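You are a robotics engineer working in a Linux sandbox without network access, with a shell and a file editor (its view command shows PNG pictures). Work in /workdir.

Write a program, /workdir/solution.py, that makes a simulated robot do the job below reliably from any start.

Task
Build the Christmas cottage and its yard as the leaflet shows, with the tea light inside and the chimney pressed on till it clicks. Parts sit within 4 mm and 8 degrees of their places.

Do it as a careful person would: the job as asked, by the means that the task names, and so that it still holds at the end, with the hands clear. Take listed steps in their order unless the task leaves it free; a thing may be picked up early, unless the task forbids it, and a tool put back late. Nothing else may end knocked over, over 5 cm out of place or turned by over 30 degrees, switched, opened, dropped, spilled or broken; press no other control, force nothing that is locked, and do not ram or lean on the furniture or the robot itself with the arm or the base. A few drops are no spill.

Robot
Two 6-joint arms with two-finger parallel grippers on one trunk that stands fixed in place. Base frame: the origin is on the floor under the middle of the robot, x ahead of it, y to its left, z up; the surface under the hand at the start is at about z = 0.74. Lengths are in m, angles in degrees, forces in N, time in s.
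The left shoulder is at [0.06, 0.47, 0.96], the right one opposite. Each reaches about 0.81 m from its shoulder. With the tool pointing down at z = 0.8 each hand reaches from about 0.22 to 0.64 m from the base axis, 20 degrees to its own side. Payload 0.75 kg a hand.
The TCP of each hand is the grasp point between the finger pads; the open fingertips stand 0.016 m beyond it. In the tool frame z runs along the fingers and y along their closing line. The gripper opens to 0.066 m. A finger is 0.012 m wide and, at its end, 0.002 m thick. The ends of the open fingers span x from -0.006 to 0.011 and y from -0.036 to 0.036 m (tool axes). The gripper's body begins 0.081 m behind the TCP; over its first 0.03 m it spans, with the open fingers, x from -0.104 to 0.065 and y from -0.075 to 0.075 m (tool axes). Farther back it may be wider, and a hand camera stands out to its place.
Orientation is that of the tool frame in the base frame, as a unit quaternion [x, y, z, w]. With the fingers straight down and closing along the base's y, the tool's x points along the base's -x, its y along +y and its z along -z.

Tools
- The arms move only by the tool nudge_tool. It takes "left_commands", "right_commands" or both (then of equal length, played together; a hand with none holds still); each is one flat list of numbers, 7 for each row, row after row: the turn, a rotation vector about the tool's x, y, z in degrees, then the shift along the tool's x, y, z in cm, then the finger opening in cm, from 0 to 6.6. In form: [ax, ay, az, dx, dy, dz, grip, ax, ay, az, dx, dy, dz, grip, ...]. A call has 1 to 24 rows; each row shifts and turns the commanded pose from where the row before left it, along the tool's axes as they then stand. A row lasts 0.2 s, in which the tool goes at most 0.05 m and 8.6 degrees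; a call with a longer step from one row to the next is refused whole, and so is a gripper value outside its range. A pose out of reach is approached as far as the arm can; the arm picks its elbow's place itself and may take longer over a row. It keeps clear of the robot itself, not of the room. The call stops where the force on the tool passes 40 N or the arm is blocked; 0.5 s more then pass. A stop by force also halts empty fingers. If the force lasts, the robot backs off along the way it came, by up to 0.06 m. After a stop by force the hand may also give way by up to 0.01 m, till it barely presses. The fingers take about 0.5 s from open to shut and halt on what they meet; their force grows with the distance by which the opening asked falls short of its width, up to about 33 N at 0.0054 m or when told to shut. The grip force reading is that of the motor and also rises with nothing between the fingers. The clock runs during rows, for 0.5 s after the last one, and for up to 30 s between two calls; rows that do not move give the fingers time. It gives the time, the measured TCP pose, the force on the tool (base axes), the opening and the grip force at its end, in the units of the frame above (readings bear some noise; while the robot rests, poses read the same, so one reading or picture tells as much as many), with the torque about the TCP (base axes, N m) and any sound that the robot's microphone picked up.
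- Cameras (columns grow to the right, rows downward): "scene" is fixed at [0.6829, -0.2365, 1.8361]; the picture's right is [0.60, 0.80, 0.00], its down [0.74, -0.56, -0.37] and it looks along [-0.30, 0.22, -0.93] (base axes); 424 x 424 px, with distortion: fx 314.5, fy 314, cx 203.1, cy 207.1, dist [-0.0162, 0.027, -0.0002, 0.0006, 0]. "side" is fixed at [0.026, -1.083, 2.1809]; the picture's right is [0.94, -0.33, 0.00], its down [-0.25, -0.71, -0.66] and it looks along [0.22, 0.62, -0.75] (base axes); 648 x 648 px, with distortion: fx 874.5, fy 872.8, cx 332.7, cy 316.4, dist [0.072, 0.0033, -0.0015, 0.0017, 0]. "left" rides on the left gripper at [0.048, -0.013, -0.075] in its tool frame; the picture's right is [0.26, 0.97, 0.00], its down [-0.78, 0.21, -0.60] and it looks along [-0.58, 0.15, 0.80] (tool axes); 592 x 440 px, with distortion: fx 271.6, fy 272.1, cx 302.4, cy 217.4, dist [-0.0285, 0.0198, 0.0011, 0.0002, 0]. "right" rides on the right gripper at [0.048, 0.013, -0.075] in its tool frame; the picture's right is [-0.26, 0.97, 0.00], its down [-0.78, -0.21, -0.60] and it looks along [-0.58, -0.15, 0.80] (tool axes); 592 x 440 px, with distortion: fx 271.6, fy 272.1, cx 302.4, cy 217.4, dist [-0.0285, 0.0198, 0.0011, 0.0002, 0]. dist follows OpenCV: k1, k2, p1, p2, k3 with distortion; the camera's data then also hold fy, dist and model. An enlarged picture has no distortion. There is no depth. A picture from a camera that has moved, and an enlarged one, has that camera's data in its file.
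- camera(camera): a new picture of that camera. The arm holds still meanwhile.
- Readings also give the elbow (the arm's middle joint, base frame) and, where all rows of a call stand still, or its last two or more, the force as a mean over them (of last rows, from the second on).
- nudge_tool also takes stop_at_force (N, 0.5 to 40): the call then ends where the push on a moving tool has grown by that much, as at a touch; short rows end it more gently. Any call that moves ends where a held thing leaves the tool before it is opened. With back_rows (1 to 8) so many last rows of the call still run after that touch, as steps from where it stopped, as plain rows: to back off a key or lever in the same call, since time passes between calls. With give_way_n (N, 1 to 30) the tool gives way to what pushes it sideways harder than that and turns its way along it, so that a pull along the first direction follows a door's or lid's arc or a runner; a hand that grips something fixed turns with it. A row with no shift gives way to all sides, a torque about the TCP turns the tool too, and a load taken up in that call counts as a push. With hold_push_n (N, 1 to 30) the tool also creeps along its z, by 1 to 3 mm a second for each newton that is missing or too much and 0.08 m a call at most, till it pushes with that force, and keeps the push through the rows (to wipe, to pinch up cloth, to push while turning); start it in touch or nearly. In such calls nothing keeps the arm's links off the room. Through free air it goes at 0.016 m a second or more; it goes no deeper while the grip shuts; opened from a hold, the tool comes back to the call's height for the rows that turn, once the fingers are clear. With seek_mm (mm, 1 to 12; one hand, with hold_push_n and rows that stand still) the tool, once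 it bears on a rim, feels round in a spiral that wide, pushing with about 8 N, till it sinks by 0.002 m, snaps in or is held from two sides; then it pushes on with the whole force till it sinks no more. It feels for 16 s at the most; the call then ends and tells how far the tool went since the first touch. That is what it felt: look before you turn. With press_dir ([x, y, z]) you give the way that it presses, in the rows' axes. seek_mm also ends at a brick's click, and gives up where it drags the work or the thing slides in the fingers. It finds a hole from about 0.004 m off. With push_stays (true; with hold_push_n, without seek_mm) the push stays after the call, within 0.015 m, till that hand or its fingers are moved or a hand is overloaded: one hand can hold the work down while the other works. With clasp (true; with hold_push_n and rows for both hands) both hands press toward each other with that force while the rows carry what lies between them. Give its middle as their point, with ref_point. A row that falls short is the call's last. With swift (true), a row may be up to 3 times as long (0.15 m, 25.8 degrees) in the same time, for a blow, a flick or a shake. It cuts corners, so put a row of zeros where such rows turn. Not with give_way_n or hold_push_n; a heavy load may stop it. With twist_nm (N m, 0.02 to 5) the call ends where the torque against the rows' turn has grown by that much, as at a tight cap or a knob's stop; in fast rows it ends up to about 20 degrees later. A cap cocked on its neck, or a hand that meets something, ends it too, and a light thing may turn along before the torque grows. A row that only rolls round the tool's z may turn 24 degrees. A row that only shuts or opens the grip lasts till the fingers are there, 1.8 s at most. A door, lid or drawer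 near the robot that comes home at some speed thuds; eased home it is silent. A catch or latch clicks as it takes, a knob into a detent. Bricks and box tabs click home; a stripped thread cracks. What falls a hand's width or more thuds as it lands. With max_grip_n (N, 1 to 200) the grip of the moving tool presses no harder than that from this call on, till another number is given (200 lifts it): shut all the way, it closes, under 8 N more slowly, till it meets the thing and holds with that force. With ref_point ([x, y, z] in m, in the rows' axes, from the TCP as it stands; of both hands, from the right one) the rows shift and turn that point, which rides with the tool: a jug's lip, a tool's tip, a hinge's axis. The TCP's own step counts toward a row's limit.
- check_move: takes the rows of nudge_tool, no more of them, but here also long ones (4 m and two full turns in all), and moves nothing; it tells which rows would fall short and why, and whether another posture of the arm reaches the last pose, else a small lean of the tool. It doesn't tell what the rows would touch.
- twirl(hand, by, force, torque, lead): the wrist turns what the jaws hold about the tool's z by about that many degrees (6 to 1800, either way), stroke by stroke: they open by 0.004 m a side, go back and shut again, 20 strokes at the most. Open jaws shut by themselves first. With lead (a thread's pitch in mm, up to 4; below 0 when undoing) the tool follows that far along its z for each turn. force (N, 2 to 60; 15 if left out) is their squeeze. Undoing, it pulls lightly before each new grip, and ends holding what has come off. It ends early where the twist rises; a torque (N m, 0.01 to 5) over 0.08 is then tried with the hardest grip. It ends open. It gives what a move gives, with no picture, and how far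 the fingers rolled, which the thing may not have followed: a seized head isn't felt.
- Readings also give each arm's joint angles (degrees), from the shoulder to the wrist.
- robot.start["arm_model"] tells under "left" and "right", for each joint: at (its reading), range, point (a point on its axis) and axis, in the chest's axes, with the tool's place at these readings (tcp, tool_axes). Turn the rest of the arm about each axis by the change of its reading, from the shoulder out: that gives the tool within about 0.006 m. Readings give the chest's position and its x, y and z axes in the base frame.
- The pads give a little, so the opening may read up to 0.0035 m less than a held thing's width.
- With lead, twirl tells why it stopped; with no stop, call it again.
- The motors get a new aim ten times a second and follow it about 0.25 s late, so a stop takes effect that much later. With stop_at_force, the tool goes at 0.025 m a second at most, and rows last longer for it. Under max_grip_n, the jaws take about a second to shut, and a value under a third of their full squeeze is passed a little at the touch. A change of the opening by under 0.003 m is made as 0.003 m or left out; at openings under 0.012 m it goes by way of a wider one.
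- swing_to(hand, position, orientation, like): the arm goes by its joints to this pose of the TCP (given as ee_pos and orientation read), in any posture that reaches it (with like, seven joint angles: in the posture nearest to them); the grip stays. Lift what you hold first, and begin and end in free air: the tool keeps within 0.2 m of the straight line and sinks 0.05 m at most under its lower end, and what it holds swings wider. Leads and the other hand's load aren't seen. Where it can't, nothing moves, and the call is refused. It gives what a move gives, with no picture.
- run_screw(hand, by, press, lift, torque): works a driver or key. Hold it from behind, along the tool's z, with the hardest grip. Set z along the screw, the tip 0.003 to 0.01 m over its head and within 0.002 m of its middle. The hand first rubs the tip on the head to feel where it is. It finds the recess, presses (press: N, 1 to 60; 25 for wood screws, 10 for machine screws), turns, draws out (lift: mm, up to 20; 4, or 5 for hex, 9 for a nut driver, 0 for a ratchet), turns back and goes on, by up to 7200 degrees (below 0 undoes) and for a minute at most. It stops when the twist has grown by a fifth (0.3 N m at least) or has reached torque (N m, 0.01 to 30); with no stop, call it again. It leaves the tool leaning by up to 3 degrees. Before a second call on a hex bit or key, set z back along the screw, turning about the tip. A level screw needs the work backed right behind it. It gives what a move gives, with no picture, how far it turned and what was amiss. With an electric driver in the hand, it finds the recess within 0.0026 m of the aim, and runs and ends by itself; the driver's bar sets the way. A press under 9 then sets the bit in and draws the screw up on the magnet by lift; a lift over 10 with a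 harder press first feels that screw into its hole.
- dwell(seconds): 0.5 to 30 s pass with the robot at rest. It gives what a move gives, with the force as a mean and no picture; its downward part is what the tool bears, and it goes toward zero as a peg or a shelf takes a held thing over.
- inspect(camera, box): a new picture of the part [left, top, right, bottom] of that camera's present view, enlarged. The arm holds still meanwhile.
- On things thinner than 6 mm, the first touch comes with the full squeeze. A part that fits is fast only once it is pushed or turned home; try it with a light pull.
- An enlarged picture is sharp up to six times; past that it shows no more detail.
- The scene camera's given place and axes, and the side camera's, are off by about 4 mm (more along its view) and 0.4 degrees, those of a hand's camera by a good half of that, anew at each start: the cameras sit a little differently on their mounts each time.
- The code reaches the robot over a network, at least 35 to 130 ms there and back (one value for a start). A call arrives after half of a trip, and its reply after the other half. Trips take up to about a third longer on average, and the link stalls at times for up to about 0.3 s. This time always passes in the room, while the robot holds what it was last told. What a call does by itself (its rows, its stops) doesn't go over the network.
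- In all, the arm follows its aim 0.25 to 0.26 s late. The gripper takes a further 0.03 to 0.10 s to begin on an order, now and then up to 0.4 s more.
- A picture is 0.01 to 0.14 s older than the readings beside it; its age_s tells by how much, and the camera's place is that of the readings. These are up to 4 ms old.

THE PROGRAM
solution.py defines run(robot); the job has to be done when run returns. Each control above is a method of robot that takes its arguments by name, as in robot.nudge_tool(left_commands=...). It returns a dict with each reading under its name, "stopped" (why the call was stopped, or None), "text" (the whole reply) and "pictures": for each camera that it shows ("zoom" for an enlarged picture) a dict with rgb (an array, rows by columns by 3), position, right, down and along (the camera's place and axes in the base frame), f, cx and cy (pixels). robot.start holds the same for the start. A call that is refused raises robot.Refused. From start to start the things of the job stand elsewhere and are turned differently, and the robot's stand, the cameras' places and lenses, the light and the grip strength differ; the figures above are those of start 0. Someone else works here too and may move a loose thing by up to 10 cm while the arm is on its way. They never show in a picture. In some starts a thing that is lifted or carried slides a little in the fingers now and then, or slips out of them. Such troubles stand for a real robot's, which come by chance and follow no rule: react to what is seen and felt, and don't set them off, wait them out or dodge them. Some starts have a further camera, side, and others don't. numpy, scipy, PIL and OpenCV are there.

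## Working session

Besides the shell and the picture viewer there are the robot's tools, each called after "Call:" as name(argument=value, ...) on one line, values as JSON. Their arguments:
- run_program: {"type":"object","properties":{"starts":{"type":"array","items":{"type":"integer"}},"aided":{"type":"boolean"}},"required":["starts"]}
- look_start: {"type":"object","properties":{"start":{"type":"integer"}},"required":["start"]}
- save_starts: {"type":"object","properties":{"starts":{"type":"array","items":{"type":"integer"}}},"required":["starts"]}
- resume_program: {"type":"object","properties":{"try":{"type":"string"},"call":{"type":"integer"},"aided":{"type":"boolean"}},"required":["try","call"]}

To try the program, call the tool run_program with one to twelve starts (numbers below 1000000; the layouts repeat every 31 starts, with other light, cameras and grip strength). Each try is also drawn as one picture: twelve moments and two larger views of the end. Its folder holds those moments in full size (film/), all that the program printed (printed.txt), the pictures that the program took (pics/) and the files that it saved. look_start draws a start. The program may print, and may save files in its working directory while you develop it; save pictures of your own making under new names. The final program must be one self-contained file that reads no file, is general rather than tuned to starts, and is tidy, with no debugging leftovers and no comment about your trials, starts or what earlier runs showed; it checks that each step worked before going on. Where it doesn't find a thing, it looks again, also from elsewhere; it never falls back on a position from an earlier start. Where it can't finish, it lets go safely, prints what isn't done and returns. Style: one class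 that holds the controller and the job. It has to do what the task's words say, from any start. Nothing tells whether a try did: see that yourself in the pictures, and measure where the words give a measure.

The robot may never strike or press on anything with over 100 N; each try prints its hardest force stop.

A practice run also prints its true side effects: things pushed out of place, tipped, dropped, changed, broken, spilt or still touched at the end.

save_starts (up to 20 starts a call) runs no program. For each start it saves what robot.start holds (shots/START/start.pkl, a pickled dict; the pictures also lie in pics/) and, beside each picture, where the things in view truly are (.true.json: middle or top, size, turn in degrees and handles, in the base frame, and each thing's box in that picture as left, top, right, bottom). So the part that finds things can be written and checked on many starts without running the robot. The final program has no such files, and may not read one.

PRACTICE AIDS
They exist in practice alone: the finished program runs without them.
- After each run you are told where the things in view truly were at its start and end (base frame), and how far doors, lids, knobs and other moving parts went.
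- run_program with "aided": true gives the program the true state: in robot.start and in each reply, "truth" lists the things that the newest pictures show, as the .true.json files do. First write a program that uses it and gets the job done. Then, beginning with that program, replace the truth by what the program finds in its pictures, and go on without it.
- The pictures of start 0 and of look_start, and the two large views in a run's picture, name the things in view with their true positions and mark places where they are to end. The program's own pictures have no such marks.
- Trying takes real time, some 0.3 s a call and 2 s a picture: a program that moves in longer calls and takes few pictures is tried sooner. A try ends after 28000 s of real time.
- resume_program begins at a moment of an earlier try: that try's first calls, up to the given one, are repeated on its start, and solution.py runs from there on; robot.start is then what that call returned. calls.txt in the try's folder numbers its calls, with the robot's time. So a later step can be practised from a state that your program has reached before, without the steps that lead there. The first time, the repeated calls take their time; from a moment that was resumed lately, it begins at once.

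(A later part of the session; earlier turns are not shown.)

```bash
cd /workdir && cat src/d_control.py
```

```text
# ---------------------------------------------------------------- the controller and the job

SAG = np.array([[0, 1.45, 0.45, 0, 0.1, 0], [0, 2, 1, 0, 0, 0]]) * DEG                  # at half a metre's reach, and per metre
PLAY = np.array([[0.16, 1.25, 0.4, 0.04, 0.15, 0.12], [0, 1.5, 0.3, 0, 0, 0]]) * DEG  # half the dead band, likewise
BREAKAWAY = np.array([0.15, 0.1, 0.3, 0.3, 0.4, 0.3]) * DEG                           # the step that takes up all the play
SCATTER = np.array([0.05, 0.17, 0.3, 0.1, 0.18, 0.1]) * DEG                           # of the lag, from move to move
STIFFNESS = np.array([43, 265, 227, 10, 37, 10])                                      # N m per radian
OFFSETS, STAND, LOCAL, MOUNT = (slice(start, start + 6) for start in range(0, 24, 6))
LOCAL_SPREAD = spread_of(1.0, 0.22)
ARM_SPREAD = linalg.block_diag(np.diag((np.array([1, 1.5, 1.5, 1.5, 2.5, 2.5]) * DEG) ** 2),
                               spread_of(4, 0.4), LOCAL_SPREAD, spread_of(2.5, 0.25))
SEATED = spread_of((0.6, 0.6, 0.3), (0.7, 0.7, 1.5))
ROUGHLY = spread_of((12, 12, 0.4), (0.05, 0.05, 4))
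WIDE = 0.066
TABLE_TOP = 0.74
FINEST = 0.28 * MM                                            # the size of a pixel past which enlarging is of no use
PADS = np.array([3, 0, 8]) * MM                               # the middle of the pads, in the tool frame
TABLE_GRID = np.stack(np.meshgrid(np.arange(0.1, 1.0, 0.005), np.arange(-0.9, 0.9, 0.005), [TABLE_TOP]), -1)[:, :, 0]
OUTLOOKS = [(0.45, 0.28, 0.42, 55, 12), (0.38, 0.16, 0.32, 70, 40), (0.57, 0.2, 0.34, 58, 30),  # x, y, distance, angles
            (0.38, 0.45, 0.33, 70, 0), (0.62, 0.42, 0.35, 58, 0)]
BENCH = fixture(box("hand", (-300, 165), (-620, 620), (790, 836), False))             # on which the arms stand
NOWHERE = flat(0, 0, -5000)
HANDOVER_COST, STOPOVER_COST = 5, 5
FLAT_FOOTED = ("tea light", "chimney", "roof")
TRIES = 4
ATTITUDES = Rotation.from_quat(np.random.default_rng(0).normal(size=(3000, 4))).as_matrix()


def grip_pose(point, depth, spin, tilt):
    """The tool's pose with a point that far from its fingertips. A positive tilt lowers the hand's camera."""
    rotation = turn(Z * spin * DEG) @ turn(-Y * tilt * DEG) @ DOWN
    return pose(rotation, point - rotation @ [PADS[0], 0, 0.017 - depth])


def eye_pose(arm, target, distance, elevation, azimuth):
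    """The tool's pose from which its camera sees a target past the fingers."""
    sight = turn(Z * azimuth * DEG) @ turn(Y * elevation * DEG) @ X
    rotation = turn(Z * (azimuth - 15 * SIDE[arm.hand]) * DEG) @ turn(Y * (elevation - 68) * DEG) @ DOWN
    return pose(rotation, target - sight * distance - rotation @ arm.lens[:3, 3])


def part(kind, entry, holds, turns, spins=(0, 180), play=8, squeeze=200, ends=None):
    """How a kind of part is handled, from millimetres and degrees.

    entry: how far over its seat it begins to go in; holds: where it may be taken, each as x, z, its width there,
    the distance from the fingertips and a cost; turns: in how many ways round it fits; spins: from which
    sides it can be taken; play: the room that is left to each open finger; ends: its length, if it may be taken by its ends.
    """
    tilts = [sign * tilt for tilt in (10, 20, 30, 45, 60, 75, 90, 105, 120, 135) for sign in (1, -1)] + [0]
    ways = [(grip_pose(np.array([x, 0, z]) * MM, depth * MM, spin, tilt), width, cost + ((tilt - 15) / 35) ** 2, rank)
            for rank, (x, z, width, depth, cost) in enumerate(holds) for spin in ((0,) if turns > 4 else spins) for tilt in tilts]
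    ways += [(pose(turn(X * 90 * DEG), Z * ends / 2 * MM) @ grip_pose(0 * Z, 4 * MM, spin, 0), ends, 5, len(holds))
             for spin in (0, 180) if ends]
    grips = [Record(pose=tool, width=width * MM, opening=min((width + 2 * play) * MM, WIDE), cost=cost, rank=rank)
             for tool, width, cost, rank in ways if gap(fingers(tool, (width + 4) * MM), [thing(kind, np.eye(4))], MM) > 0]
    return Record(kind=kind, entry=entry * MM, grips=sorted(grips, key=lambda grip: grip.cost), turns=turns, round=turns > 4,
                  squeeze=squeeze)


def altered(record, **changes):
    return Record(**{**vars(record), **changes})


PARTS = {handling.kind: handling for handling in (
    part("post", 15, [(0, 58, 18, 13, 0), (0, 25, 18, 6, 1)], 1, spins=(0, 90, 180, 270)),
    part("gable", 70, [(0, 88, 4, 13, 0), (-20, 68, 4, 9, 1), (20, 68, 4, 9, 1)], 2),
    part("window wall", 70, [(0, 60, 4, 13, 0), (-30, 62, 4, 9, 1), (30, 62, 4, 9, 1)], 2),
    part("door wall", 70, [(0, 63, 4, 13, 0), (-30, 62, 4, 9, 1), (30, 62, 4, 9, 1)], 2),
    part("roof", 12, [(0, 55, 14, 6, 0), (-35, 55, 14, 6, 1), (35, 55, 14, 6, 1)], 2),
    part("fence", 12, [(0, 23, 6, 13, 0), (-28, 25, 9, 9, 1), (28, 25, 9, 9, 1)], 2),
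    part("tea light", 5, [(0, 13.5, 38, 5, 0), (0, 9, 38, 9, 1)], 24, play=7, squeeze=12),
    part("chimney", 12, [(0, 28.5, 21, 7, 0), (0, 13, 17, 5, 1), (0, 6, 17, 5, 1)], 24, ends=31),
    part("green tree", 12, [(0, 20, 41, 7, 0), (0, 64, 25, 9, 0.5), (0, 88, 15, 8, 2.5), (0, 4, 22, 6, 2)], 24, play=9),
    part("red tree", 12, [(0, 20, 37, 7, 0), (0, 52, 25, 9, 1), (0, 71, 15, 8, 2.5), (0, 4, 22, 6, 2)], 24, play=9),
    part("pink tree", 12, [(0, 20, 33, 7, 0), (0, 40, 25, 9, 2), (0, 58, 14, 6, 3), (0, 4, 22, 6, 2)], 24, play=9),
    part("snowman", 12, [(0, 39, 23, 10, 0), (0, 15, 32, 8, 1), (0, 52, 22, 8, 1)], 24),
    part("lamp", 12, [(0, 76, 19, 11, 0), (0, 7, 15, 5, 1), (0, 38, 5.4, 9, 1)], 24))}
BOARDS = ("base", "board", "rack")
STOCK = {
    "rack": [*[(f"post {index + 1}", "post", (x, -110)) for index, x in enumerate((98, 32, -34, -100))],
             ("gable 1", "gable", (-85, 10)), ("gable 2", "gable", (-85, 85)),
             ("door wall", "door wall", (-65, -50)), ("window wall", "window wall", (65, -50))],
    "board": [("snowman", "snowman", BOARD_HOLES["snowman"]), ("lamp", "lamp", BOARD_HOLES["lamp"]),
              ("fence 1", "fence", (75, -50)), ("fence 2", "fence", (75, -105))],
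}
LOOSE = ("roof", "green tree", "pink tree", "red tree", "tea light", "chimney")
STEPS = [                                                     # in the leaflet's order: the part, on what it goes, and where
    *[(f"post {index + 1}", "base", flat(x, y, 0, 90 * index)) for index, (x, y) in enumerate(SOCKETS)],
    ("tea light", "base", flat(0, 35)),
    ("gable 1", "base", flat(53, 35, 0, 90)), ("gable 2", "base", flat(-53, 35, 0, 90)),
    ("window wall", "base", flat(0, 72)), ("door wall", "base", flat(0, -2)),
    ("roof", "base", flat(0, 35, 62)), ("chimney", "roof", flat(0, 0, 60.5)),
    *[(name, "base", flat(*spot)) for name, spot in YARD_HOLES.items()],
    ("fence 1", "base", flat(-58, -86)), ("fence 2", "base", flat(58, -86)),
]


def stances(kind):
    """The ways in which a thing may rest: rotations, and for each how deep it sits in a hole."""
    if kind in BOARDS + ("roof",):
        ways = [(yaw, 0, 0, 0) for yaw in range(0, 360, 10)]
    else:
        spins, sink = ((0,) if PARTS[kind].round else (0, 90, 180, 270)), -SHAPES[kind].skin[:, 2].min()
        ways = [(yaw, tilt, spin, 0) for yaw in range(0, 360, 20) for tilt in (45, 90, 104, 135) for spin in spins]
        ways += [(yaw, tilt, 0, depth) for yaw in range(0, 360, 360 if PARTS[kind].round else 15)
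                 for tilt, depth in ((0, 0), (0, sink), (180, 0))]
    ways = np.array(ways, float)
    return Rotation.from_euler("ZXZ", ways[:, :3], degrees=True).as_matrix(), ways[:, 3]


def ways_round(frame, turns):
    """The poses that a part with that much symmetry can't be told from; a round one's first has its y axis level."""
    start = np.arctan2(frame[2, 1], frame[2, 0]) / DEG if turns > 4 else 0
    return [frame @ flat(0, 0, 0, start + 360 * index / turns) for index in range(turns)]


def difference(kind, first, second):
    """The twist from one pose of a thing to another, apart from what its symmetry hides."""
    if kind in PARTS and PARTS[kind].round:
        return np.r_[second[:3, 3] - first[:3, 3], turn_of(tip_over(first[:3, 2], second[:3, 2]))]
    return min((twist_between(frame, second) for frame in ways_round(first, PARTS[kind].turns if kind in PARTS else 1)), key=norm)


def backed(tool, distance):
    return shifted(tool, -distance * tool[:3, 2])


def skin_of(item):
    return carry(item.pose, item.shape.skin)


def middle_of(item):
    return carry(item.pose, item.shape.middle)


class Trouble(Exception):
    """A step did not work."""


class Builder:
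    """Keeps one joint estimate of the arms' errors and of all things' poses, and builds the kit by it."""

    def __init__(self, robot):
        self.robot, self.spread, self.things, self.fixed, self.arms = robot, np.zeros((0, 0)), {}, [], {}
        self.moment, self.clicked = 0, False
        for hand in SIDE:
            self.arms[hand] = Record(hand=hand, slot=self.allot(ARM_SPREAD), error=np.zeros(24), joints=None, grip=WIDE, load=None)
        self.scene = Record(slot=self.allot(spread_of(6, 0.4)), error=np.zeros(6))
        self.read(robot.start)
        for hand, arm in self.arms.items():
            self.restart(arm)
            arm.lens = inverse(tool_at(hand, arm.joints)) @ view_of(robot.start["pictures"][hand]).pose

    # ------------------------------------------------------------ the estimate

    def allot(self, spread):
        start = len(self.spread)
        self.spread = linalg.block_diag(self.spread, spread)
        return slice(start, len(self.spread))

    def add(self, name, kind, frame, spread, parent=None):
        item = self.things[name] = thing(kind, frame, name)
        item.slot, item.holder, item.sure, item.done, item.faults = self.allot(spread), None, parent is not None, False, []
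        self.put(item, frame, spread, parent)
        return item

    def rebind(self, item, slopes, spread):
        """From now on the item's error is these slopes times the other errors, plus one of its own."""
        rows = slopes @ self.spread
        self.spread[item.slot], self.spread[:, item.slot] = rows, rows.T
        self.spread[item.slot, item.slot] = rows @ slopes.T + spread

    def put(self, item, frame, spread, parent=None):
        """Notes that the item stands there, as far as its parent stands where it is thought to."""
        self.rebind(item, self.slopes(parent, frame[:3, 3]), spread)
        item.pose, item.parent = frame, parent

    def loosen(self, item, spread):
        """Allows for a move of the item, and with it of all that stands on it."""
        slopes = np.zeros((len(self.spread), 6))
        for other in self.things.values():
            carrier = other
            while carrier and carrier is not item:
                carrier = carrier.parent
            if carrier:
                slopes[other.slot] = lever(other.pose[:3, 3] - item.pose[:3, 3])
        self.spread += slopes @ spread @ slopes.T

    def slopes(self, body, point):
        """How the errors move a thing, an arm's tool or nothing, as a twist at that point."""
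        result = np.zeros((6, len(self.spread)))
        if body is None:
            return result
        if hasattr(body, "hand"):
            _, points, axes = chain(body.hand, body.joints + body.error[OFFSETS])
            result[:, body.slot.start:body.slot.start + 18] = np.c_[
                np.c_[np.cross(axes, point - points), axes].T, lever(point - points[0]), lever(point - body.tool[:3, 3])]
            return result
        result = self.slopes(body.holder, point)
        if body.slot:
            result[:, body.slot] = lever(point - body.pose[:3, 3]) @ both(body.holder.tool[:3, :3] if body.holder else np.eye(3))
        return result

    def camera_slopes(self, shot, point):
        result = self.slopes(shot.arm, point)
        reach = lever(point - shot.views[0].pose[:3, 3])
        if shot.arm:
            result[:, shot.arm.slot.stop - 6:shot.arm.slot.stop] = reach @ both(shot.arm.tool[:3, :3])
        else:
            result[:, self.scene.slot] = reach
        return result

    def correct(self, slopes, expected, change, left):
        """Takes in a measurement: it changed something that had covariance `expected`, and `left` remains."""
        gain = self.spread @ slopes.T @ np.linalg.inv(expected)
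        self.spread -= gain @ (expected - left) @ gain.T
        self.spread = (self.spread + self.spread.T) / 2
        change = gain @ change
        for body in [*self.arms.values(), self.scene]:
            body.error = body.error + change[body.slot]
        for item in self.things.values():
            if item.holder:
                item.hold = twisted(item.hold, difference(item.kind, item.hold, twisted(item.hold, change[item.slot])))
            else:
                item.pose = twisted(item.pose, change[item.slot])
        self.refresh()

    def stand(self, arm):
        foot = pose(None, shoulder(arm.hand))
        return twisted(foot, arm.error[STAND]) @ inverse(foot)

    def true_tool(self, arm, joints):
        return twisted(self.stand(arm) @ tool_at(arm.hand, joints + arm.error[OFFSETS]), arm.error[LOCAL])

    def joints_to(self, arm, tool):
        """What the joints read when the tool truly is there, or None where it can't be."""
        joints = joints_for(arm.hand, inverse(self.stand(arm)) @ twisted(tool, -arm.error[LOCAL]))
        return None if joints is None else joints - arm.error[OFFSETS]

    def refresh(self):
        for arm in self.arms.values():
            arm.tool = self.true_tool(arm, arm.joints)
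            if arm.load:
                arm.load.pose = arm.tool @ arm.load.hold

    def note_joints(self, arm, reading):
        """Takes in a pose reading. What was known of the arm's local error fades as it moves on."""
        joints = joints_for(arm.hand, reading)
        if arm.joints is not None:
            keep = np.exp(-norm(joints - arm.joints) / 0.8)
            local = slice(arm.slot.start + LOCAL.start, arm.slot.start + LOCAL.stop)
            arm.error[LOCAL] *= keep
            self.spread[local] *= keep
            self.spread[:, local] *= keep
            self.spread[local, local] += (1 - keep ** 2) * LOCAL_SPREAD
        arm.joints = joints

    def read(self, reply):
        for hand, arm in self.arms.items():
            self.note_joints(arm, pose(Rotation.from_quat(reply[hand + "_orientation"]).as_matrix(), reply[hand + "_ee_pos"]))
            arm.opening = reply[hand + "_opening"]
        self.moment += 1
        self.clicked |= any(sound in reply["text"] for sound in ("snap", "click"))
        self.refresh()
        return reply

    # ------------------------------------------------------------ looking

    def shoot(self, camera, box=None):
        reply = self.robot.inspect(camera=camera, box=box) if box else self.robot.camera(camera=camera)
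        view = view_of(reply["pictures"]["zoom" if box else camera])
        shot = Record(camera=camera, arm=self.arms.get(camera), views=[view], given=view.pose, moment=self.moment)
        if shot.arm:
            self.note_joints(shot.arm, view.pose @ inverse(shot.arm.lens))
            self.refresh()
        return self.aimed(shot)

    def aimed(self, shot):
        """Gives the shot's views the camera's pose and the hands' poses as they are now thought to have been."""
        for view in shot.views:
            if not shot.arm:
                view.pose = twisted(shot.given, self.scene.error)
            if shot.moment == self.moment:
                view.hands = [piece for arm in self.arms.values() for piece in (
                    fingers(arm.tool, arm.opening) if arm is shot.arm else arm_things(arm.hand, arm.tool, arm.opening))]
                if shot.arm:
                    view.pose = shot.arm.tool @ twisted(shot.arm.lens, shot.arm.error[MOUNT])
        return shot

    def enlarge(self, shot, points):
        """Adds an enlarged picture of those points to the shot."""
        view = shot.views[0]
        pixels = np.clip(project(view, points), 0, view.size - 1)
        finest = FINEST * view.focal[0] / norm(points.mean(0) - view.pose[:3, 3])
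        size = view.size * np.clip(((np.ptp(pixels, axis=0) + 24) / view.size).max(), np.clip(finest, 1 / 6, 1), 1)
        corner = np.clip((pixels.min(0) + pixels.max(0) - size) / 2, 0, view.size - size)
        shot.views += self.shoot(shot.camera, [int(edge) for edge in (*corner, *(corner + size))]).views
        return self.aimed(shot)

    def others(self, *spared):
        """The room and all things but these."""
        return [item for item in [*self.things.values(), *self.fixed] if not any(item is other for other in spared)]

    def fit(self, shot, targets, others=None):
        """Finds the edges of some things in the shot, near where they are expected."""
        others, views = others or self.others(*targets), self.aimed(shot).views
        slopes = np.vstack([self.slopes(item, item.pose[:3, 3]) - self.camera_slopes(shot, item.pose[:3, 3])
                            for item in targets])
        expected = slopes @ self.spread @ slopes.T + np.kron(np.eye(len(targets)), spread_of(0.15, 0.1))
        start = search(views[0], others, targets, expected)
        start = align(views[:1], others, targets, expected, start, (7, 4)).change
        result = align(views, others, targets, expected, start, (5, 2.5) if len(views) > 1 else (2.5,))
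        return altered(result, slopes=slopes, expected=expected, share=(result.found + 4) / (result.seen + 4),
                       overall=(result.found.sum() + 15) / (result.seen.sum() + 20))

    def observe(self, shot, targets, others=None):
        """Corrects the estimate by the things that show where expected; gives the share of their edges that is found."""
        result, spread = self.fit(shot, targets, others), self.spread.copy()
        if self.fixed and result.overall < 0.75:
            self.doubt()
            wider = self.fit(shot, targets, others)
            result, self.spread = (wider, self.spread) if wider.overall > max(result.overall + 0.1, 0.8) else (result, spread)
        shares, whole = {}, result.seen.sum()
        while True:
            shares.update({item.name: share for item, share, seen in zip(targets, result.share, result.seen) if seen >= 12})
            amiss = result.share < 0.48
            if not amiss.any() and result.found.sum() >= max(15, 0.35 * whole):
                self.correct(result.slopes, result.expected, result.change, result.spread)
                self.aimed(shot)
                return shares
            targets = [item for item, bad, seen in zip(targets, amiss, result.seen) if amiss.any() and seen and not bad]
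            if not targets:
                return dict.fromkeys(shares, 0)
            result = self.fit(shot, targets, others)

    def calibrate(self, arm):
        """Finds how the hand's camera sits, from the open fingertips in its picture."""
        shot = self.shoot(arm.hand)
        shot.moment, shot.views[0].hands = None, []
        tips = [thing(kind, arm.tool @ pose(None, side * Y * arm.opening / 2))
                for kind, side in (("fingertip", 1), ("other fingertip", -1))]
        for tip in tips:
            tip.holder, tip.slot = arm, None
        self.observe(shot, tips, [thing("backdrop", arm.tool)])

    # ------------------------------------------------------------ moving

    def send(self, arm, aims, rest=0, **options):
        """Plays one row for each of these joint aims, then some that stand still."""
        rows = []
        for joints in aims:
            step = inverse(arm.command) @ tool_at(arm.hand, joints)
            rows.append(np.round(np.r_[turn_of(step[:3, :3]) / DEG, step[:3, 3] * 100], 2))
            arm.command, arm.aim = arm.command @ pose(turn(rows[-1][:3] * DEG), rows[-1][3:] / 100), joints
        rows = [[*map(float, row), round(arm.grip * 100, 2)] for row in rows + [np.zeros(6)] * rest]
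        for start in range(0, len(rows), 24):
            reply = self.read(self.robot.nudge_tool(**{arm.hand + "_commands": sum(rows[start:start + 24], [])}, **options))
            if reply["stopped"]:
                self.restart(arm)
                break
        for other in self.arms.values():
            if other.load and other.opening < 1 * MM:
                item = self.unload(other, spread_of(20, 20))
                item.faults.append(item.grip.rank)
                item.sure, item.pose = False, pose(item.pose[:3, :3], [*item.pose[:2, 3], TABLE_TOP])
                raise Trouble(f"the {item.name} slipped out of the fingers")
        return reply

    def unload(self, arm, spread, parent=None):
        item = arm.load
        item.holder = arm.load = None
        self.put(item, item.pose, spread, parent)
        return item

    def restart(self, arm):
        """At the start and after a stop, the robot's command is about where the tool is."""
        arm.aim, arm.command = arm.joints, tool_at(arm.hand, arm.joints)
        arm.bias, arm.doubt, arm.synced = np.zeros(6), np.full(6, DEG ** 2), False

    def swing(self, arm, goal):
        """Takes the arm through free air to a pose, after which the robot's command is exactly known."""
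        joints = joints_for(arm.hand, goal)
        self.read(self.robot.swing_to(hand=arm.hand, position=goal[:3, 3].tolist(), like=np.insert(joints / DEG, 2, 0).tolist(),
                                      orientation=Rotation.from_matrix(goal[:3, :3]).as_quat().tolist()))
        arm.aim, arm.command, arm.bias, arm.synced = joints, goal, np.zeros(6), True

    def follow(self, arm, path, pace=0.035, rest=1, free=True, **options):
        """Takes the joints' readings along a path, making up for their sag and play; in free air it learns the rest."""
        aims, aim, last, first = [], arm.aim, arm.joints, arm.joints
        for joints in path:
            reach = [1, norm((chain(arm.hand, joints)[1][4] - shoulder(arm.hand))[:2]) - 0.5]
            way = np.clip((joints - last) / BREAKAWAY, -1, 1)
            goal = joints - arm.bias - reach @ SAG + way * (reach @ PLAY)
            step = twist_between(tool_at(arm.hand, aim), tool_at(arm.hand, goal))
            count = int(max(norm(step[:3]) / pace, norm(step[3:]) / (7 * DEG), norm(goal - aim) / (12 * DEG))) + 1
            aims += [aim + (goal - aim) * (index + 1) / count for index in range(count)]
            aim, last = goal, joints
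        reply = self.send(arm, aims, rest, **options)
        if free and not reply["stopped"]:
            arm.doubt += (0.2 * SCATTER) ** 2 + 4 * SCATTER ** 2 * min(norm(last - first), 1)
            gain = arm.doubt / (arm.doubt + SCATTER ** 2 + ((1 - np.abs(way)) * (reach @ PLAY)) ** 2)
            arm.bias, arm.doubt = arm.bias + gain * (arm.joints - last), arm.doubt * (1 - gain)
        return reply

    def line(self, arm, start, goal, pace=0.03):
        """The joints' readings along a straight line of the tool."""
        step = twist_between(start, goal)
        count = int(max(norm(step[:3]) / pace, norm(step[3:]) / (6.5 * DEG))) + 1
        path = [self.joints_to(arm, between(start, goal, (index + 1) / count)) for index in range(count)]
        if any(joints is None for joints in path):
            raise Trouble("a place is out of reach")
        return path

    def move(self, arm, goal, pace=0.03, **options):
        return self.follow(arm, self.line(arm, arm.tool, goal, pace), pace * 1.15, **options)

    def press(self, arm, start, force, depth=0):
        """Bears down with about that force more than at a depth under the aim `start`, and with none sideways."""
        tool, points, axes = chain(arm.hand, arm.joints)
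        start = start - np.linalg.solve(np.c_[np.cross(axes, tool[:3, 3] - points), axes].T, np.r_[depth * Z, 0 * Z])
        goal = start - force * np.cross(axes, carry(tool, PADS) - points)[:, 2] / STIFFNESS
        count = int(norm(twist_between(arm.command, tool_at(arm.hand, goal))[:3]) / 0.005) + 1
        return self.send(arm, [arm.aim + (goal - arm.aim) * (index + 1) / count for index in range(count)], 1)

    def set_grip(self, arm, opening, **options):
        arm.grip = float(np.clip(opening, 0, WIDE))
        return self.send(arm, [], 3, **options)
```

```bash
cd /workdir && cat src/e_plan.py
```

```text
    # ------------------------------------------------------------ planning ways

    def partner(self, arm):
        return next(other for other in self.arms.values() if other is not arm)

    def strain(self, arm, tool):
        """How awkward a posture is: infinite where the arm can't take it."""
        joints = self.joints_to(arm, tool)
        if joints is None or np.any(joints < JOINT_LOW + 6 * DEG) or np.any(joints > JOINT_HIGH - 6 * DEG):
            return np.inf
        _, _, elbow, roll, wrist, _ = joints / DEG
        if elbow < 26 or wrist < 12 or abs(roll) > 120:
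            return np.inf
        return (max(55 - elbow, 0) / 20) ** 2 + (max(35 - wrist, 0) / 20) ** 2

    def bulk(self, arm, tool):
        """The arm with its load, were its tool there."""
        load = [thing(arm.load.kind, tool @ arm.load.hold)] if arm.load else []
        return arm_things(arm.hand, tool, max(arm.opening, arm.grip)) + load

    def obstacles(self, arm):
        other = self.partner(arm)
        return self.others(arm.load) + arm_things(other.hand, other.tool, other.opening)

    def passable(self, arm, path, margin):
        """Whether a path keeps a margin from everything; near its ends the margin is less."""
        obstacles, tools = self.obstacles(arm), [self.true_tool(arm, joints) for joints in path]
        gone = np.cumsum([0] + [norm(twist_between(*pair) * [1, 1, 1, 0.12, 0.12, 0.12]) for pair in zip(tools, tools[1:])])
        ends = [max(gap(self.bulk(arm, tool), obstacles, margin), 0) - 3 * MM for tool in (tools[0], tools[-1])]
        needed = np.minimum(margin, np.minimum(ends[0] + 0.2 * gone, ends[1] + 0.2 * (gone[-1] - gone)))
        return all(gap(self.bulk(arm, tool), obstacles, need) >= need for tool, need in zip(tools, needed) if need > 0)

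    def raised(self, arm, tool, height):
        """The way up to a height, drawn in toward the shoulder as far as the reach demands."""
        inward, path = unit((shoulder(arm.hand) - tool[:3, 3]) * [1, 1, 0]), []
        while tool[2, 3] < height:
            tool = shifted(tool, 0.02 * Z)
            options = [shifted(tool, inward * step) for step in np.arange(0, 0.05, 0.004)]
            tool = next((option for option in options if self.strain(arm, option) < np.inf), None)
            if tool is None:
                break
            path.append(self.joints_to(arm, tool))
        return path

    def route(self, arm, goal, margin):
        """A free path of the joints to a pose of the tool, or None."""
        rest = self.joints_to(arm, self.rest_pose(arm))
        for detour in ([], [rest]):
            for height in (0, 0.88, 0.93, 0.98, 1.03, 1.08):
                path = [arm.joints] + self.raised(arm, arm.tool, height)
                last = self.raised(arm, goal, height)[::-1] + [self.joints_to(arm, goal)]
                for joints in detour + last[:1]:
                    span = joints - path[-1]
                    count = int(max(norm(span[:3]) / (3 * DEG), norm(span[3:]) / (6 * DEG))) + 1
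                    path += [path[-1] + span * (index + 1) / count for index in range(count)]
                if self.passable(arm, path + last[1:], margin):
                    return path[1:] + last[1:]
        return None

    def rest_pose(self, arm):
        return pose(DOWN, [0.25, 0.36 * SIDE[arm.hand], 1.04])

    def travel(self, arm, goal, alone=False, room=()):
        """Takes the tool to a pose. The other arm makes way if it is near the path, or near these further poses."""
        if self.joints_to(arm, goal) is None:
            raise Trouble("a place is out of reach")
        other = self.partner(arm)
        path = self.route(arm, goal, 0.025)
        if not alone and (not path or any(gap(self.bulk(arm, tool), self.bulk(other, other.tool), 0.03) < 0.03
                                          for tool in (goal, *room))):
            with suppress(Trouble):
                self.travel(other, self.rest_pose(other), alone=True)
            path = self.route(arm, goal, 0.025)
        for margin in (0.02, 0.012, 0.005):
            path = path or self.route(arm, goal, margin)
        if not path:
            raise Trouble("there is no free way")
        if self.follow(arm, path, rest=2)["stopped"]:
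            raise Trouble("the arm was stopped on its way")

    def settle(self, arm, goal, slack, tries=4):
        """Corrects the tool till its pads are within some slack of their goal."""
        for _ in range(tries):
            error = lever(arm.tool[:3, :3] @ PADS) @ twist_between(arm.tool, goal)
            if norm(error[:3]) < slack and norm(error[3:]) < 1.5 * DEG:
                break
            self.move(arm, goal)

    def viewpoints(self, arm, items, target, distance, axis=None, busy=(), elevation=35):
        """Poses from which a hand sees some things, if it can be along a level axis, each with its cost."""
        rows = np.vstack([np.c_[carry(item.pose, item.shape.patches[::4, :3]), item.shape.patches[::4, 3:6] @ item.pose[:3, :3].T]
                          for item in items])
        choices, views = [], []
        for azimuth in range(0, 360, 15):
            askew = 0 if axis is None else 2 * (1 - abs(turn(Z * azimuth * DEG)[:, 0] @ unit(axis * [1, 1, 0])))
            for slope in (25, 35, 47, 60):
                for scale in (1, 1.3):
                    tool = eye_pose(arm, target, distance * scale, slope, azimuth)
                    choices.append((self.strain(arm, tool) + askew + ((slope - elevation) / 35) ** 2 + 2 * (scale - 1), tool))
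        others = self.others(*map(self.things.get, {item.name for item in items})) + list(busy)
        for cost, tool in sorted(choices, key=lambda choice: choice[0]):
            if cost >= min([view.cost + 1.5 for view in views] + [12]):
                break
            if gap(arm_things(arm.hand, tool, WIDE), others + items, 0.03) >= 0.03:
                eye = (tool @ arm.lens)[:3, 3]
                rays = rows[:, :3] - eye
                weight = np.maximum(-(unit(rays) * rows[:, 3:]).sum(1), 0) / (0.02 + norm(rows[:, :3] - target))
                hidden = np.average(cast(others, eye, unit(rays))[0] < norm(rays) - 2 * MM, weights=weight + 1e-12)
                views.append(Record(arm=arm, tool=tool, cost=cost + 6 * hidden))
        return views

    def watch_from(self, views, alone=False):
        """Takes a hand to the best of these viewpoints to which there is a way. Gives its arm, or None."""
        for view in sorted(views, key=lambda view: view.cost)[:8]:
            if not alone or self.route(view.arm, view.tool, 0.02):
                view.arm.grip = WIDE
                self.travel(view.arm, view.tool, alone)
                return view.arm
        return None

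    # ------------------------------------------------------------ planning grips

    def held_grip(self, item):
        return altered(item.grip, pose=inverse(item.hold))

    def easiest(self, arm, item, frames, grip, rise, bound=np.inf):
        """Of several poses of a part, the one that is easiest to reach with this grip, as a link of a plan, or None.

        Where the open fingers have no room, a narrower opening is tried.
        """
        obstacles, best = self.others(item), None
        tools = [(frame, frame @ grip.pose) for frame in frames]
        choices = [(self.strain(arm, tool) + (1 + tool[2, 2]) + 4 * tool[2, 1] ** 2, frame, tool)
                   for frame, tool in tools if tool[2, 2] < (0.2 if item.holder else 0.05) and abs(tool[2, 1]) < 0.5]
        for effort, frame, tool in sorted(choices, key=lambda choice: choice[0]):
            if effort >= bound:
                break
            effort += self.strain(arm, shifted(tool, rise * Z))
            for cost, opening in ((effort, grip.opening), (effort + 1, grip.width + 9 * MM), (effort + 4, grip.width + 4.5 * MM)):
                for height in (0.003 if item.holder else 0, 0.015, 0.04):
                    if cost < bound:
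                        pieces = arm_things(arm.hand, shifted(tool, height * Z), opening)
                        far = gap(pieces[2:], obstacles + [moved(item, frame)], 0.03)
                        near = min(gap(pieces[:2], obstacles, 0.007), 2 * gap(pieces[:2], [moved(item, frame)], 0.004)) if far > 0.008 else 0
                        cost += (1 - near / 0.007) ** 2 + 2 * (1 - far / 0.03) ** 2 if near > 0.001 else np.inf
                if cost < bound:
                    bound, best = cost, Record(arm=arm, grip=grip, frame=frame, opening=opening, cost=cost)
        return best

    def free_places(self, item, around, margin):
        """Upright poses of a part on level ground and away from other things, those nearest to a point first."""
        table, supports = self.fixed[0].shape.solids[0], self.fixed[:1] + [self.things[name] for name in BOARDS]
        places = TABLE_GRID[::5, ::5].reshape(-1, 3)
        places = places[np.all((places > table.low + 0.06)[:, :2] & (places < table.high - 0.06)[:, :2], 1)]
        heights = ground(supports, places[:, None] + lattice((X, 1), (Y, 1)) * item.shape.radius)
        places = np.c_[places[:, :2], heights[:, 0]][np.ptp(heights, axis=1) < MM]
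        for place in places[np.argsort(norm(places[:, :2] - around[:2]))]:
            probe = [moved(item, pose(None, place + (0.004 - item.shape.skin[:, 2].min()) * Z))]
            if gap(probe, supports, 0.003) >= 0.003 and gap(probe, self.others(item, *supports), margin) >= margin:
                yield shifted(probe[0].pose, -0.004 * Z)

    def stopovers(self, item):
        """Where a part can be stood to be taken anew, on level ground or in a free hole: what bears it, and its pose."""
        if item.kind in FLAT_FOOTED:
            return [(None, frame) for around in ([0.3, -0.05], [0.3, 0.05], [0.42, 0], [0.36, -0.25], [0.36, 0.25])
                    for frame in islice(self.free_places(item, np.array(around), 0.02), 1)]
        holes = [(self.things[name], self.things[name].pose @ flat(*spot)) for name, spots in
                 (("base", YARD_HOLES), ("board", BOARD_HOLES)) for spot in spots.values() if item.kind in spots]
        return [(board, frame) for board, frame in holes if norm(frame[:3, 3] - item.pose[:3, 3]) > 0.01
                and gap([moved(item, frame)], self.others(item, board, self.fixed[0]), 0.005) >= 0.005]

    def meeting(self, item, giver, taker):
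        """How one hand can pass a part to the other: the cost, the part's pose and both grips, or None."""
        def hand(link, grip, back, opening):
            pieces = arm_things(link.arm.hand, backed(grip, back), opening)
            return pieces[:3] + pieces[4:]

        second, choices = taker.grip.pose, []
        for spin in range(0, 360, 30 if PARTS[item.kind].round else 360):
            first = flat(0, 0, 0, spin) @ giver.grip.pose
            room = 0.015 * (first[:3, 2] @ second[:3, 2] < 0.55)
            for back in (0, 0.015, 0.035):
                if room > 0.004:
                    room = gap(hand(giver, first, 0, giver.grip.width), hand(taker, second, back, taker.grip.opening), room)
                if room > 0.004:
                    room = gap(hand(giver, first, back, giver.grip.opening), hand(taker, second, 0, taker.grip.width), room)
            if room > 0.004:
                choices.append((4 * (1 - room / 0.015) ** 2, first))
        best, obstacles = None, self.others(item)
        for cramp, first in sorted(choices, key=lambda choice: choice[0])[:3]:
            pairs = ((giver.arm, first), (taker.arm, second))
            merit = sum(ATTITUDES @ grip[:3, 2] @ [0.25, -0.5 * SIDE[arm.hand], -0.83] for arm, grip in pairs)
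            for attitude in ATTITUDES[np.argsort(-merit)[:25]]:
                for place in ((0.33, 0, 1.0), (0.28, 0, 0.93), (0.4, 0, 1.05), (0.33, -0.15, 0.98), (0.33, 0.15, 1.02)):
                    frame = pose(attitude, place - attitude @ item.shape.middle)
                    cost = cramp + sum(self.strain(arm, backed(frame @ grip, back)) for arm, grip in pairs for back in (0, 0.06))
                    if cost < (best.cost - 0.1 if best else np.inf):
                        bodies = [arm_things(arm.hand, frame @ grip, WIDE) for arm, grip in pairs]
                        if (gap(bodies[0] + bodies[1] + [moved(item, frame)], obstacles, 0.03) >= 0.03
                                and gap(bodies[0][2:], bodies[1][2:], 0.025) >= 0.025):
                            best = Record(cost=cost, frame=frame, hold=inverse(first), grip=taker.grip)
        return best

    def plan(self, item, goals, rise, final=True):
        """The next step in taking a part to one of some poses, or None.

        That is one grip for the whole way, or the first of some grips by the hands in turn, or a grip with which
        the part is stood somewhere else and taken anew. A hold that has failed counts as worse. Unless the goal is
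        final, any last grip will do.
        """
        kind, arms, care = PARTS[item.kind], list(self.arms.values()), 1 if final else 0.1
        grips = [altered(grip, cost=grip.cost + 1.5 * item.faults.count(grip.rank)) for grip in kind.grips]
        held = item.holder and Record(arm=item.holder, cost=0, grip=self.held_grip(item))
        choices = [(arm, grip) for grip in grips for arm in arms]
        source = Record(frames=ways_round(item.pose, kind.turns if kind.round else 1), rise=0.04, links={})
        goal, meetings = Record(frames=goals, rise=rise, links={}), {}

        def link(place, arm, grip):
            if held and place is source:
                return held
            if (arm.hand, id(grip)) not in place.links:
                place.links[arm.hand, id(grip)] = self.easiest(arm, item, place.frames, grip, place.rise, 12)
            return place.links[arm.hand, id(grip)]

        def direct(first, second, weight, best):
            for arm, grip in [(held.arm, held.grip)] if held and first is source else choices:
                cost = weight * grip.cost
                start = cost < best.cost and link(first, arm, grip)
                end = start and cost + start.cost < best.cost and link(second, arm, grip)
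                if end and cost + start.cost + end.cost < best.cost:
                    best = Record(start=start, end=end, meeting=None, stopover=False, cost=cost + start.cost + end.cost)
            return best

        def passing(giver, taker):
            if (id(giver), id(taker)) not in meetings:
                meetings[id(giver), id(taker)] = self.meeting(item, giver, taker)
            return meetings[id(giver), id(taker)]

        best = direct(source, goal, care, Record(start=None, cost=np.inf))
        if best.start and (held or best.cost < HANDOVER_COST + 1):
            return best
        starts = [held] if held else list(filter(None, (link(source, *choice) for choice in choices)))
        ends = list(filter(None, (link(goal, arm, grip) for arm, grip in choices if starts and care * grip.cost < 6)))
        for board, frame in self.stopovers(item) if ends and final else ():
            stop, toll = Record(frames=ways_round(frame, 12), rise=0.04, links={}), STOPOVER_COST + 2 * bool(board)
            there = direct(source, stop, 1 if board else 0.2, Record(start=None, cost=best.cost - toll))
            onward = there.start and direct(stop, goal, care, Record(start=None, cost=best.cost - toll - there.cost))
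            if onward and onward.start:
                best = altered(there, stopover=True, board=board, cost=toll + there.cost + onward.cost)
        chains = [(start, end) for start in starts for end in ends if start.arm is not end.arm]
        aids = {arm.hand: [Record(arm=self.partner(arm), grip=grip) for grip in grips if abs(grip.pose[2, 2]) < 0.6]
                for arm in arms}
        chains += [(start, aid, end) for start in sorted(starts, key=lambda start: start.cost)[:4]
                   for end in sorted((end for end in ends if end.arm is start.arm), key=lambda end: end.cost + end.grip.cost)[:3]
                   for aid in aids[start.arm.hand]]
        costs = [links[0].cost + HANDOVER_COST * (len(links) - 1) + links[-1].cost + care * links[-1].grip.cost for links in chains]
        for cost, links in sorted(zip(costs, chains), key=lambda chain: chain[0]):
            if cost > best.cost - 0.5 or len(meetings) > 3000:
                break
            for giver, taker in zip(links, links[1:]):
                cost = cost + passing(giver, taker).cost if cost < best.cost and passing(giver, taker) else np.inf
            if cost < best.cost:
                best = Record(start=links[0], end=links[-1], meeting=passing(*links[:2]), stopover=False, cost=cost)
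        return best if best.start else None
```

```bash
cd /workdir && cat src/f_find.py
```

```text
    # ------------------------------------------------------------ finding the kit

    def family(self, item):
        """The item and all that stands on it."""
        return [item] + [member for other in self.things.values() if other.parent is item for member in self.family(other)]

    def relocate(self, item, frame, spread, parent=None):
        """Notes that the item, with all that stands on it, is somewhere else."""
        members, change = self.family(item), frame @ inverse(item.pose)
        self.put(item, frame, spread, parent)
        for member in members[1:]:
            self.put(member, change @ member.pose, SEATED, member.parent)

    def measure_table(self, shot):
        """Finds the table's edges, and so the wall to its left and the laden side table to its right."""
        proof = evidence(shot.views[0], [thing("backdrop", flat(550, 0, 520))])
        row, column, plain = cells(proof, TABLE_GRID)
        cost = proof.cost[row, column]
        green = plain & (cost[..., MATERIAL["table"]] < np.minimum(cost[..., MATERIAL["hand"]], 1.4))
        green = ndimage.binary_opening(green, iterations=3)
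        (right, top), (left, _) = np.percentile(TABLE_GRID[green][:, 1:] / MM, [0.5, 99.5], axis=0)
        near = np.percentile(TABLE_GRID[0, green.argmax(1)[green.any(1)], 0], 20) / MM
        self.fixed = [fixture(box("table", (near, 1200), (right, left), (top - 30, top))),
                      fixture(box("snow", (0, 1200), (left + 18, left + 100), (top - 30, top + 600), False)), BENCH,
                      fixture(box("hand", (near - 100, 1200), (right - 600, right - 20), (top - 30, top), False)),
                      fixture(box("hand", (near - 100, 1200), (right - 600, right - 130), (top, top + 120), False))]

    def measure_leaflet(self, shots):
        """Rules out the space in which the leaflet stands: the largest patch of the table that is hidden in all shots."""
        seen, bare = np.zeros((2,) + TABLE_GRID.shape[:2], bool)
        for shot in shots:
            proof = evidence(self.aimed(shot).views[0], self.others())
            row, column, plain = cells(proof, TABLE_GRID)
            seen |= plain
            bare |= plain & (proof.cost[row, column, MATERIAL["table"]] < 1.2)
        inside = (outside(self.fixed[0].shape.solids[0], TABLE_GRID - 0.02 * Z + 0.05 * Y) < 0) & (TABLE_GRID[..., 1] > -0.2)
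        hidden = seen & inside & ~ndimage.binary_opening(bare, iterations=2) & (TABLE_GRID[..., 0] < 0.9)
        labels, count = ndimage.label(ndimage.binary_opening(hidden, np.ones((9, 9))))
        if count:
            patch = TABLE_GRID[labels == 1 + np.bincount(labels.ravel())[1:].argmax()] / MM
            foot = patch[patch[:, 0] < patch[:, 0].min() + 120]
            foot = foot[ConvexHull(foot[:, :2]).vertices]
            self.fixed.append(fixture(solid("hand", [point + [x, y, z] for point in foot for y in (-15, 15)
                                                     for x, z in ((-8, 0), (80, 320), (300, 320), (300, 0))], False)))

    def options(self, item, shots, near=None, reach=0.16):
        """Where the shots' colours suggest that a thing is: anywhere on the table, or near a point."""
        members, table = self.family(item), self.fixed[0].shape.solids[0]
        proofs = [evidence(view, self.others(*members)) for shot in shots for view in self.aimed(shot).views[1:] or shot.views]
        region = np.c_[table.low[:2], np.minimum(table.high[:2], [0.62 if item.kind in BOARDS else 0.82, 1])]
        if near is not None:
            region = np.clip(near[:2], region[:, 0], region[:, 1])[:, None] + [-reach, reach]
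        boards = [] if item.kind in BOARDS else [self.things[name] for name in BOARDS]
        scale, distinct = np.array([1, 1, 2, 0.04, 0.04, 0.04]), []
        for option in likely_poses(proofs, members, self.fixed[:1] + boards, region, stances(item.kind), -1 if boards else -0.2):
            borne = outside(table, carry(option.pose, item.shape.middle) * [1, 1, 0] + [0, 0.01, TABLE_TOP - 0.015]) < 0
            if borne and option.share > 0.1 and all(norm(difference(item.kind, option.pose, other.pose) * scale) > 0.015 for other in distinct):
                distinct.append(option)
        return distinct

    def find_board(self, item, shots, near=None):
        """Finds the base, the rack or the board; the edges of it and of what stands on it tell which way round it is."""
        options, best = self.options(item, shots, near), Record(share=0.6, pose=None)
        turned = [option.pose @ flat(0, 0, 0, yaw) for option in options[:2] for yaw in (90, 180, 270)]
        before = item.pose
        for frame in [option.pose for option in options[:4]] + turned + [option.pose for option in options[4:12]]:
            self.relocate(item, frame, ROUGHLY)
            fits = [self.fit(shot, self.family(item)) for shot in shots]
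            share = sum(fit.found.sum() for fit in fits) / (sum(fit.seen.sum() for fit in fits) + 30)
            if share > best.share:
                best = Record(share=share, pose=frame)
            if share > 0.72:
                break
        item.sure = best.pose is not None
        self.relocate(item, best.pose if item.sure else before, ROUGHLY)
        for shot in shots * item.sure:
            self.observe(shot, self.family(item))

    def overview(self, *corners):
        """The scene camera's picture, enlarged round these points of the table, or else over each half of it."""
        shot = self.shoot("scene")
        for points in [corners] if corners else [[(x, y * side, 0.76) for x in (0.26, 0.76) for y in (-0.1, 0.6)] for side in (1, -1)]:
            self.enlarge(shot, np.array(points))
        return shot

    def outlook(self, index):
        """Pictures of the whole table from the scene camera and from both hands, which look from elsewhere each time."""
        for arm in self.arms.values():
            x, y, distance, elevation, azimuth = OUTLOOKS[index % len(OUTLOOKS)]
            side = SIDE[arm.hand]
            tool = eye_pose(arm, np.array([x, y * side, 0.75]), distance, elevation, -azimuth * side)
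            if arm.synced:
                self.travel(arm, tool)
            else:
                self.swing(arm, tool)
        return [self.overview(), *map(self.shoot, SIDE)]

    def spot(self, item, shots, wrong=()):
        """Notes where a loose part most likely is, leaving out the places where it was looked for in vain."""
        options = [option for option in self.options(item, shots) if option.share > 0.2
                   and all(norm(carry(option.pose, item.shape.middle) - place) > 0.04 for place in wrong)]
        self.relocate(item, options[0].pose if options else NOWHERE, spread_of(5, 10))
        return bool(options)

    def survey(self):
        """Finds the table, the boards with their stock, and roughly the loose parts."""
        for arm in self.arms.values():
            self.calibrate(arm)
        for name in BOARDS + LOOSE:
            item = self.add(name, name, NOWHERE, SEATED)
            for member, kind, place in STOCK.get(name, ()):
                self.add(member, kind, NOWHERE @ flat(*place), SEATED, item)
        first = self.overview()
        for index in range(len(OUTLOOKS)):
            shots = self.outlook(index)
            if not self.fixed:
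                self.measure_table(shots[0])
            for name in BOARDS:
                if not self.things[name].sure:
                    self.find_board(self.things[name], shots)
            if all(self.things[name].sure for name in BOARDS):
                break
        else:
            raise Trouble("the base, the rack or the board can't be found")
        for shot in shots:
            self.observe(shot, list(self.things.values()))
        self.measure_table(self.aimed(shots[0]))
        shots += [first] + self.outlook(index + 1)
        for shot in shots[-3:]:
            self.observe(shot, [item for item in self.things.values() if item.sure])
        self.measure_leaflet(shots)
        for name in LOOSE:
            self.spot(self.things[name], shots)

    def pinpoint(self, item):
        """Looks closely from two sides at where a part is thought to be, and finds just how it lies there."""
        target, shots, axis = middle_of(item), [], None
        box_around = target + lattice(*[(step * (item.shape.radius + 0.02), 1) for step in np.eye(3)]) * [1, 1, 0.6]
        for _ in range(2):
            arm = self.watch_from([view for arm in self.arms.values() if not arm.load
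                                   for view in self.viewpoints(arm, [item], target, 0.14 + item.shape.radius, axis, elevation=45)])
            if arm:
                shots.append(self.shoot(arm.hand))
                self.observe(shots[-1], [other for other in self.things.values() if other.sure and other is not item])
                axis = np.cross(Z, target - self.enlarge(shots[-1], box_around).views[0].pose[:3, 3])
        shots.append(self.overview(*box_around))
        views, best = [shot.views[-1] for shot in shots], Record(merit=0.9, pose=None)
        options = self.options(item, shots, target, 0.05)
        for option in options[:5] + [Record(pose=item.pose, share=0.35, score=options[0].score if options else 1)]:
            upright = option.pose[2, 2] > 0.9999
            spread = spread_of((4, 4, 1), (0.7, 0.7, 5)) if upright else spread_of((4, 4, 2), 8)
            fit = align(views, self.others(item), [moved(item, option.pose)], spread, np.zeros(6), (16, 10, 6, 4))
            share = fit.found[0] / (fit.seen[0] + 10)
            merit = share + option.share * option.score / (options or [option])[0].score
            self.note("%.2f/%.2f/%.2f" % (option.share, option.score * 1e3, share))
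            if merit > best.merit and share > 0.3:
                best = Record(merit=merit, pose=twisted(option.pose, fit.change))
        item.sure = best.pose is not None
        if item.sure:
            self.relocate(item, best.pose, spread_of(2, 3))
        return shots

    def locate(self, item):
        """Finds a part unless its pose is known: first where it was, then all over the table."""
        wrong = []
        for index in range(len(OUTLOOKS) + 2):
            if not item.sure and item.pose[2, 3] > 0:
                wrong.append(middle_of(item))
                self.pinpoint(item)
            if item.sure:
                return
            shots = self.outlook(index)
            for shot in shots:
                self.observe(shot, [other for other in self.things.values() if other.sure])
            self.spot(item, shots, wrong[1:])
        raise Trouble(f"the {item.name} can't be found")

    def look(self, arms, focus, close=None):
        """Corrects the estimate by these hands' pictures, enlarged round some points if they are given.

        A thing of the focus that doesn't show well where it is expected is looked for around there. Gives those not found.
        """
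        shares = {}
        for arm in arms:
            shot = self.shoot(arm.hand)
            if close is not None:
                self.enlarge(shot, close)
            found = self.observe(shot, [item for item in self.things.values() if item.sure])
            for item in focus:
                if max(found.get(item.name, 1), shares.get(item.name, 0)) < 0.75:
                    found[item.name] = self.seek(shot, item)
            shares = {name: max(found.get(name, 0), shares.get(name, 0)) for name in {*found, *shares}}
        return [item.name for item in focus if shares.get(item.name, 1) < 0.5]

    def seek(self, shot, item):
        """Searches ever wider for a thing, and takes a clearly better fit. Gives the share of its edges that is found."""
        if item.kind not in BOARDS:
            if len(shot.views) == 1:
                self.enlarge(shot, skin_of(item))
            shot = altered(shot, views=shot.views[::-1])
        best, spread = self.fit(shot, self.family(item)), self.spread.copy()
        for size in (3, 6, 10):
            self.unsettle(item, size)
            result = self.fit(shot, self.family(item))
            if result.overall > max(best.overall + 0.1, 0.6):
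                best, spread = result, self.spread.copy()
        self.spread = spread
        if best.overall >= 0.5:
            self.correct(best.slopes, best.expected, best.change, best.spread)
        return best.overall

    def unsettle(self, item, size):
        """Allows for a thing's having slid by about that many millimetres, in the fingers or on what bears it."""
        if item.holder:
            reach = lever(item.hold[:3, 3] - PADS)
            self.loosen(item, size ** 2 * reach @ spread_of((1, 0.2, 1), (0.5, 1.5, 0.5)) @ reach.T)
        else:
            self.loosen(item, size ** 2 * (spread_of((1, 1, 0), (0, 0, 0.4)) if item.kind in BOARDS else spread_of(0.7, 1)))

    def doubt(self):
        """Allows for the boards' having been nudged, and for the arms' being less well known than was thought."""
        for name in BOARDS:
            self.unsettle(self.things[name], 3)
        for arm in self.arms.values():
            self.spread[arm.slot, arm.slot] += 0.02 * ARM_SPREAD
```

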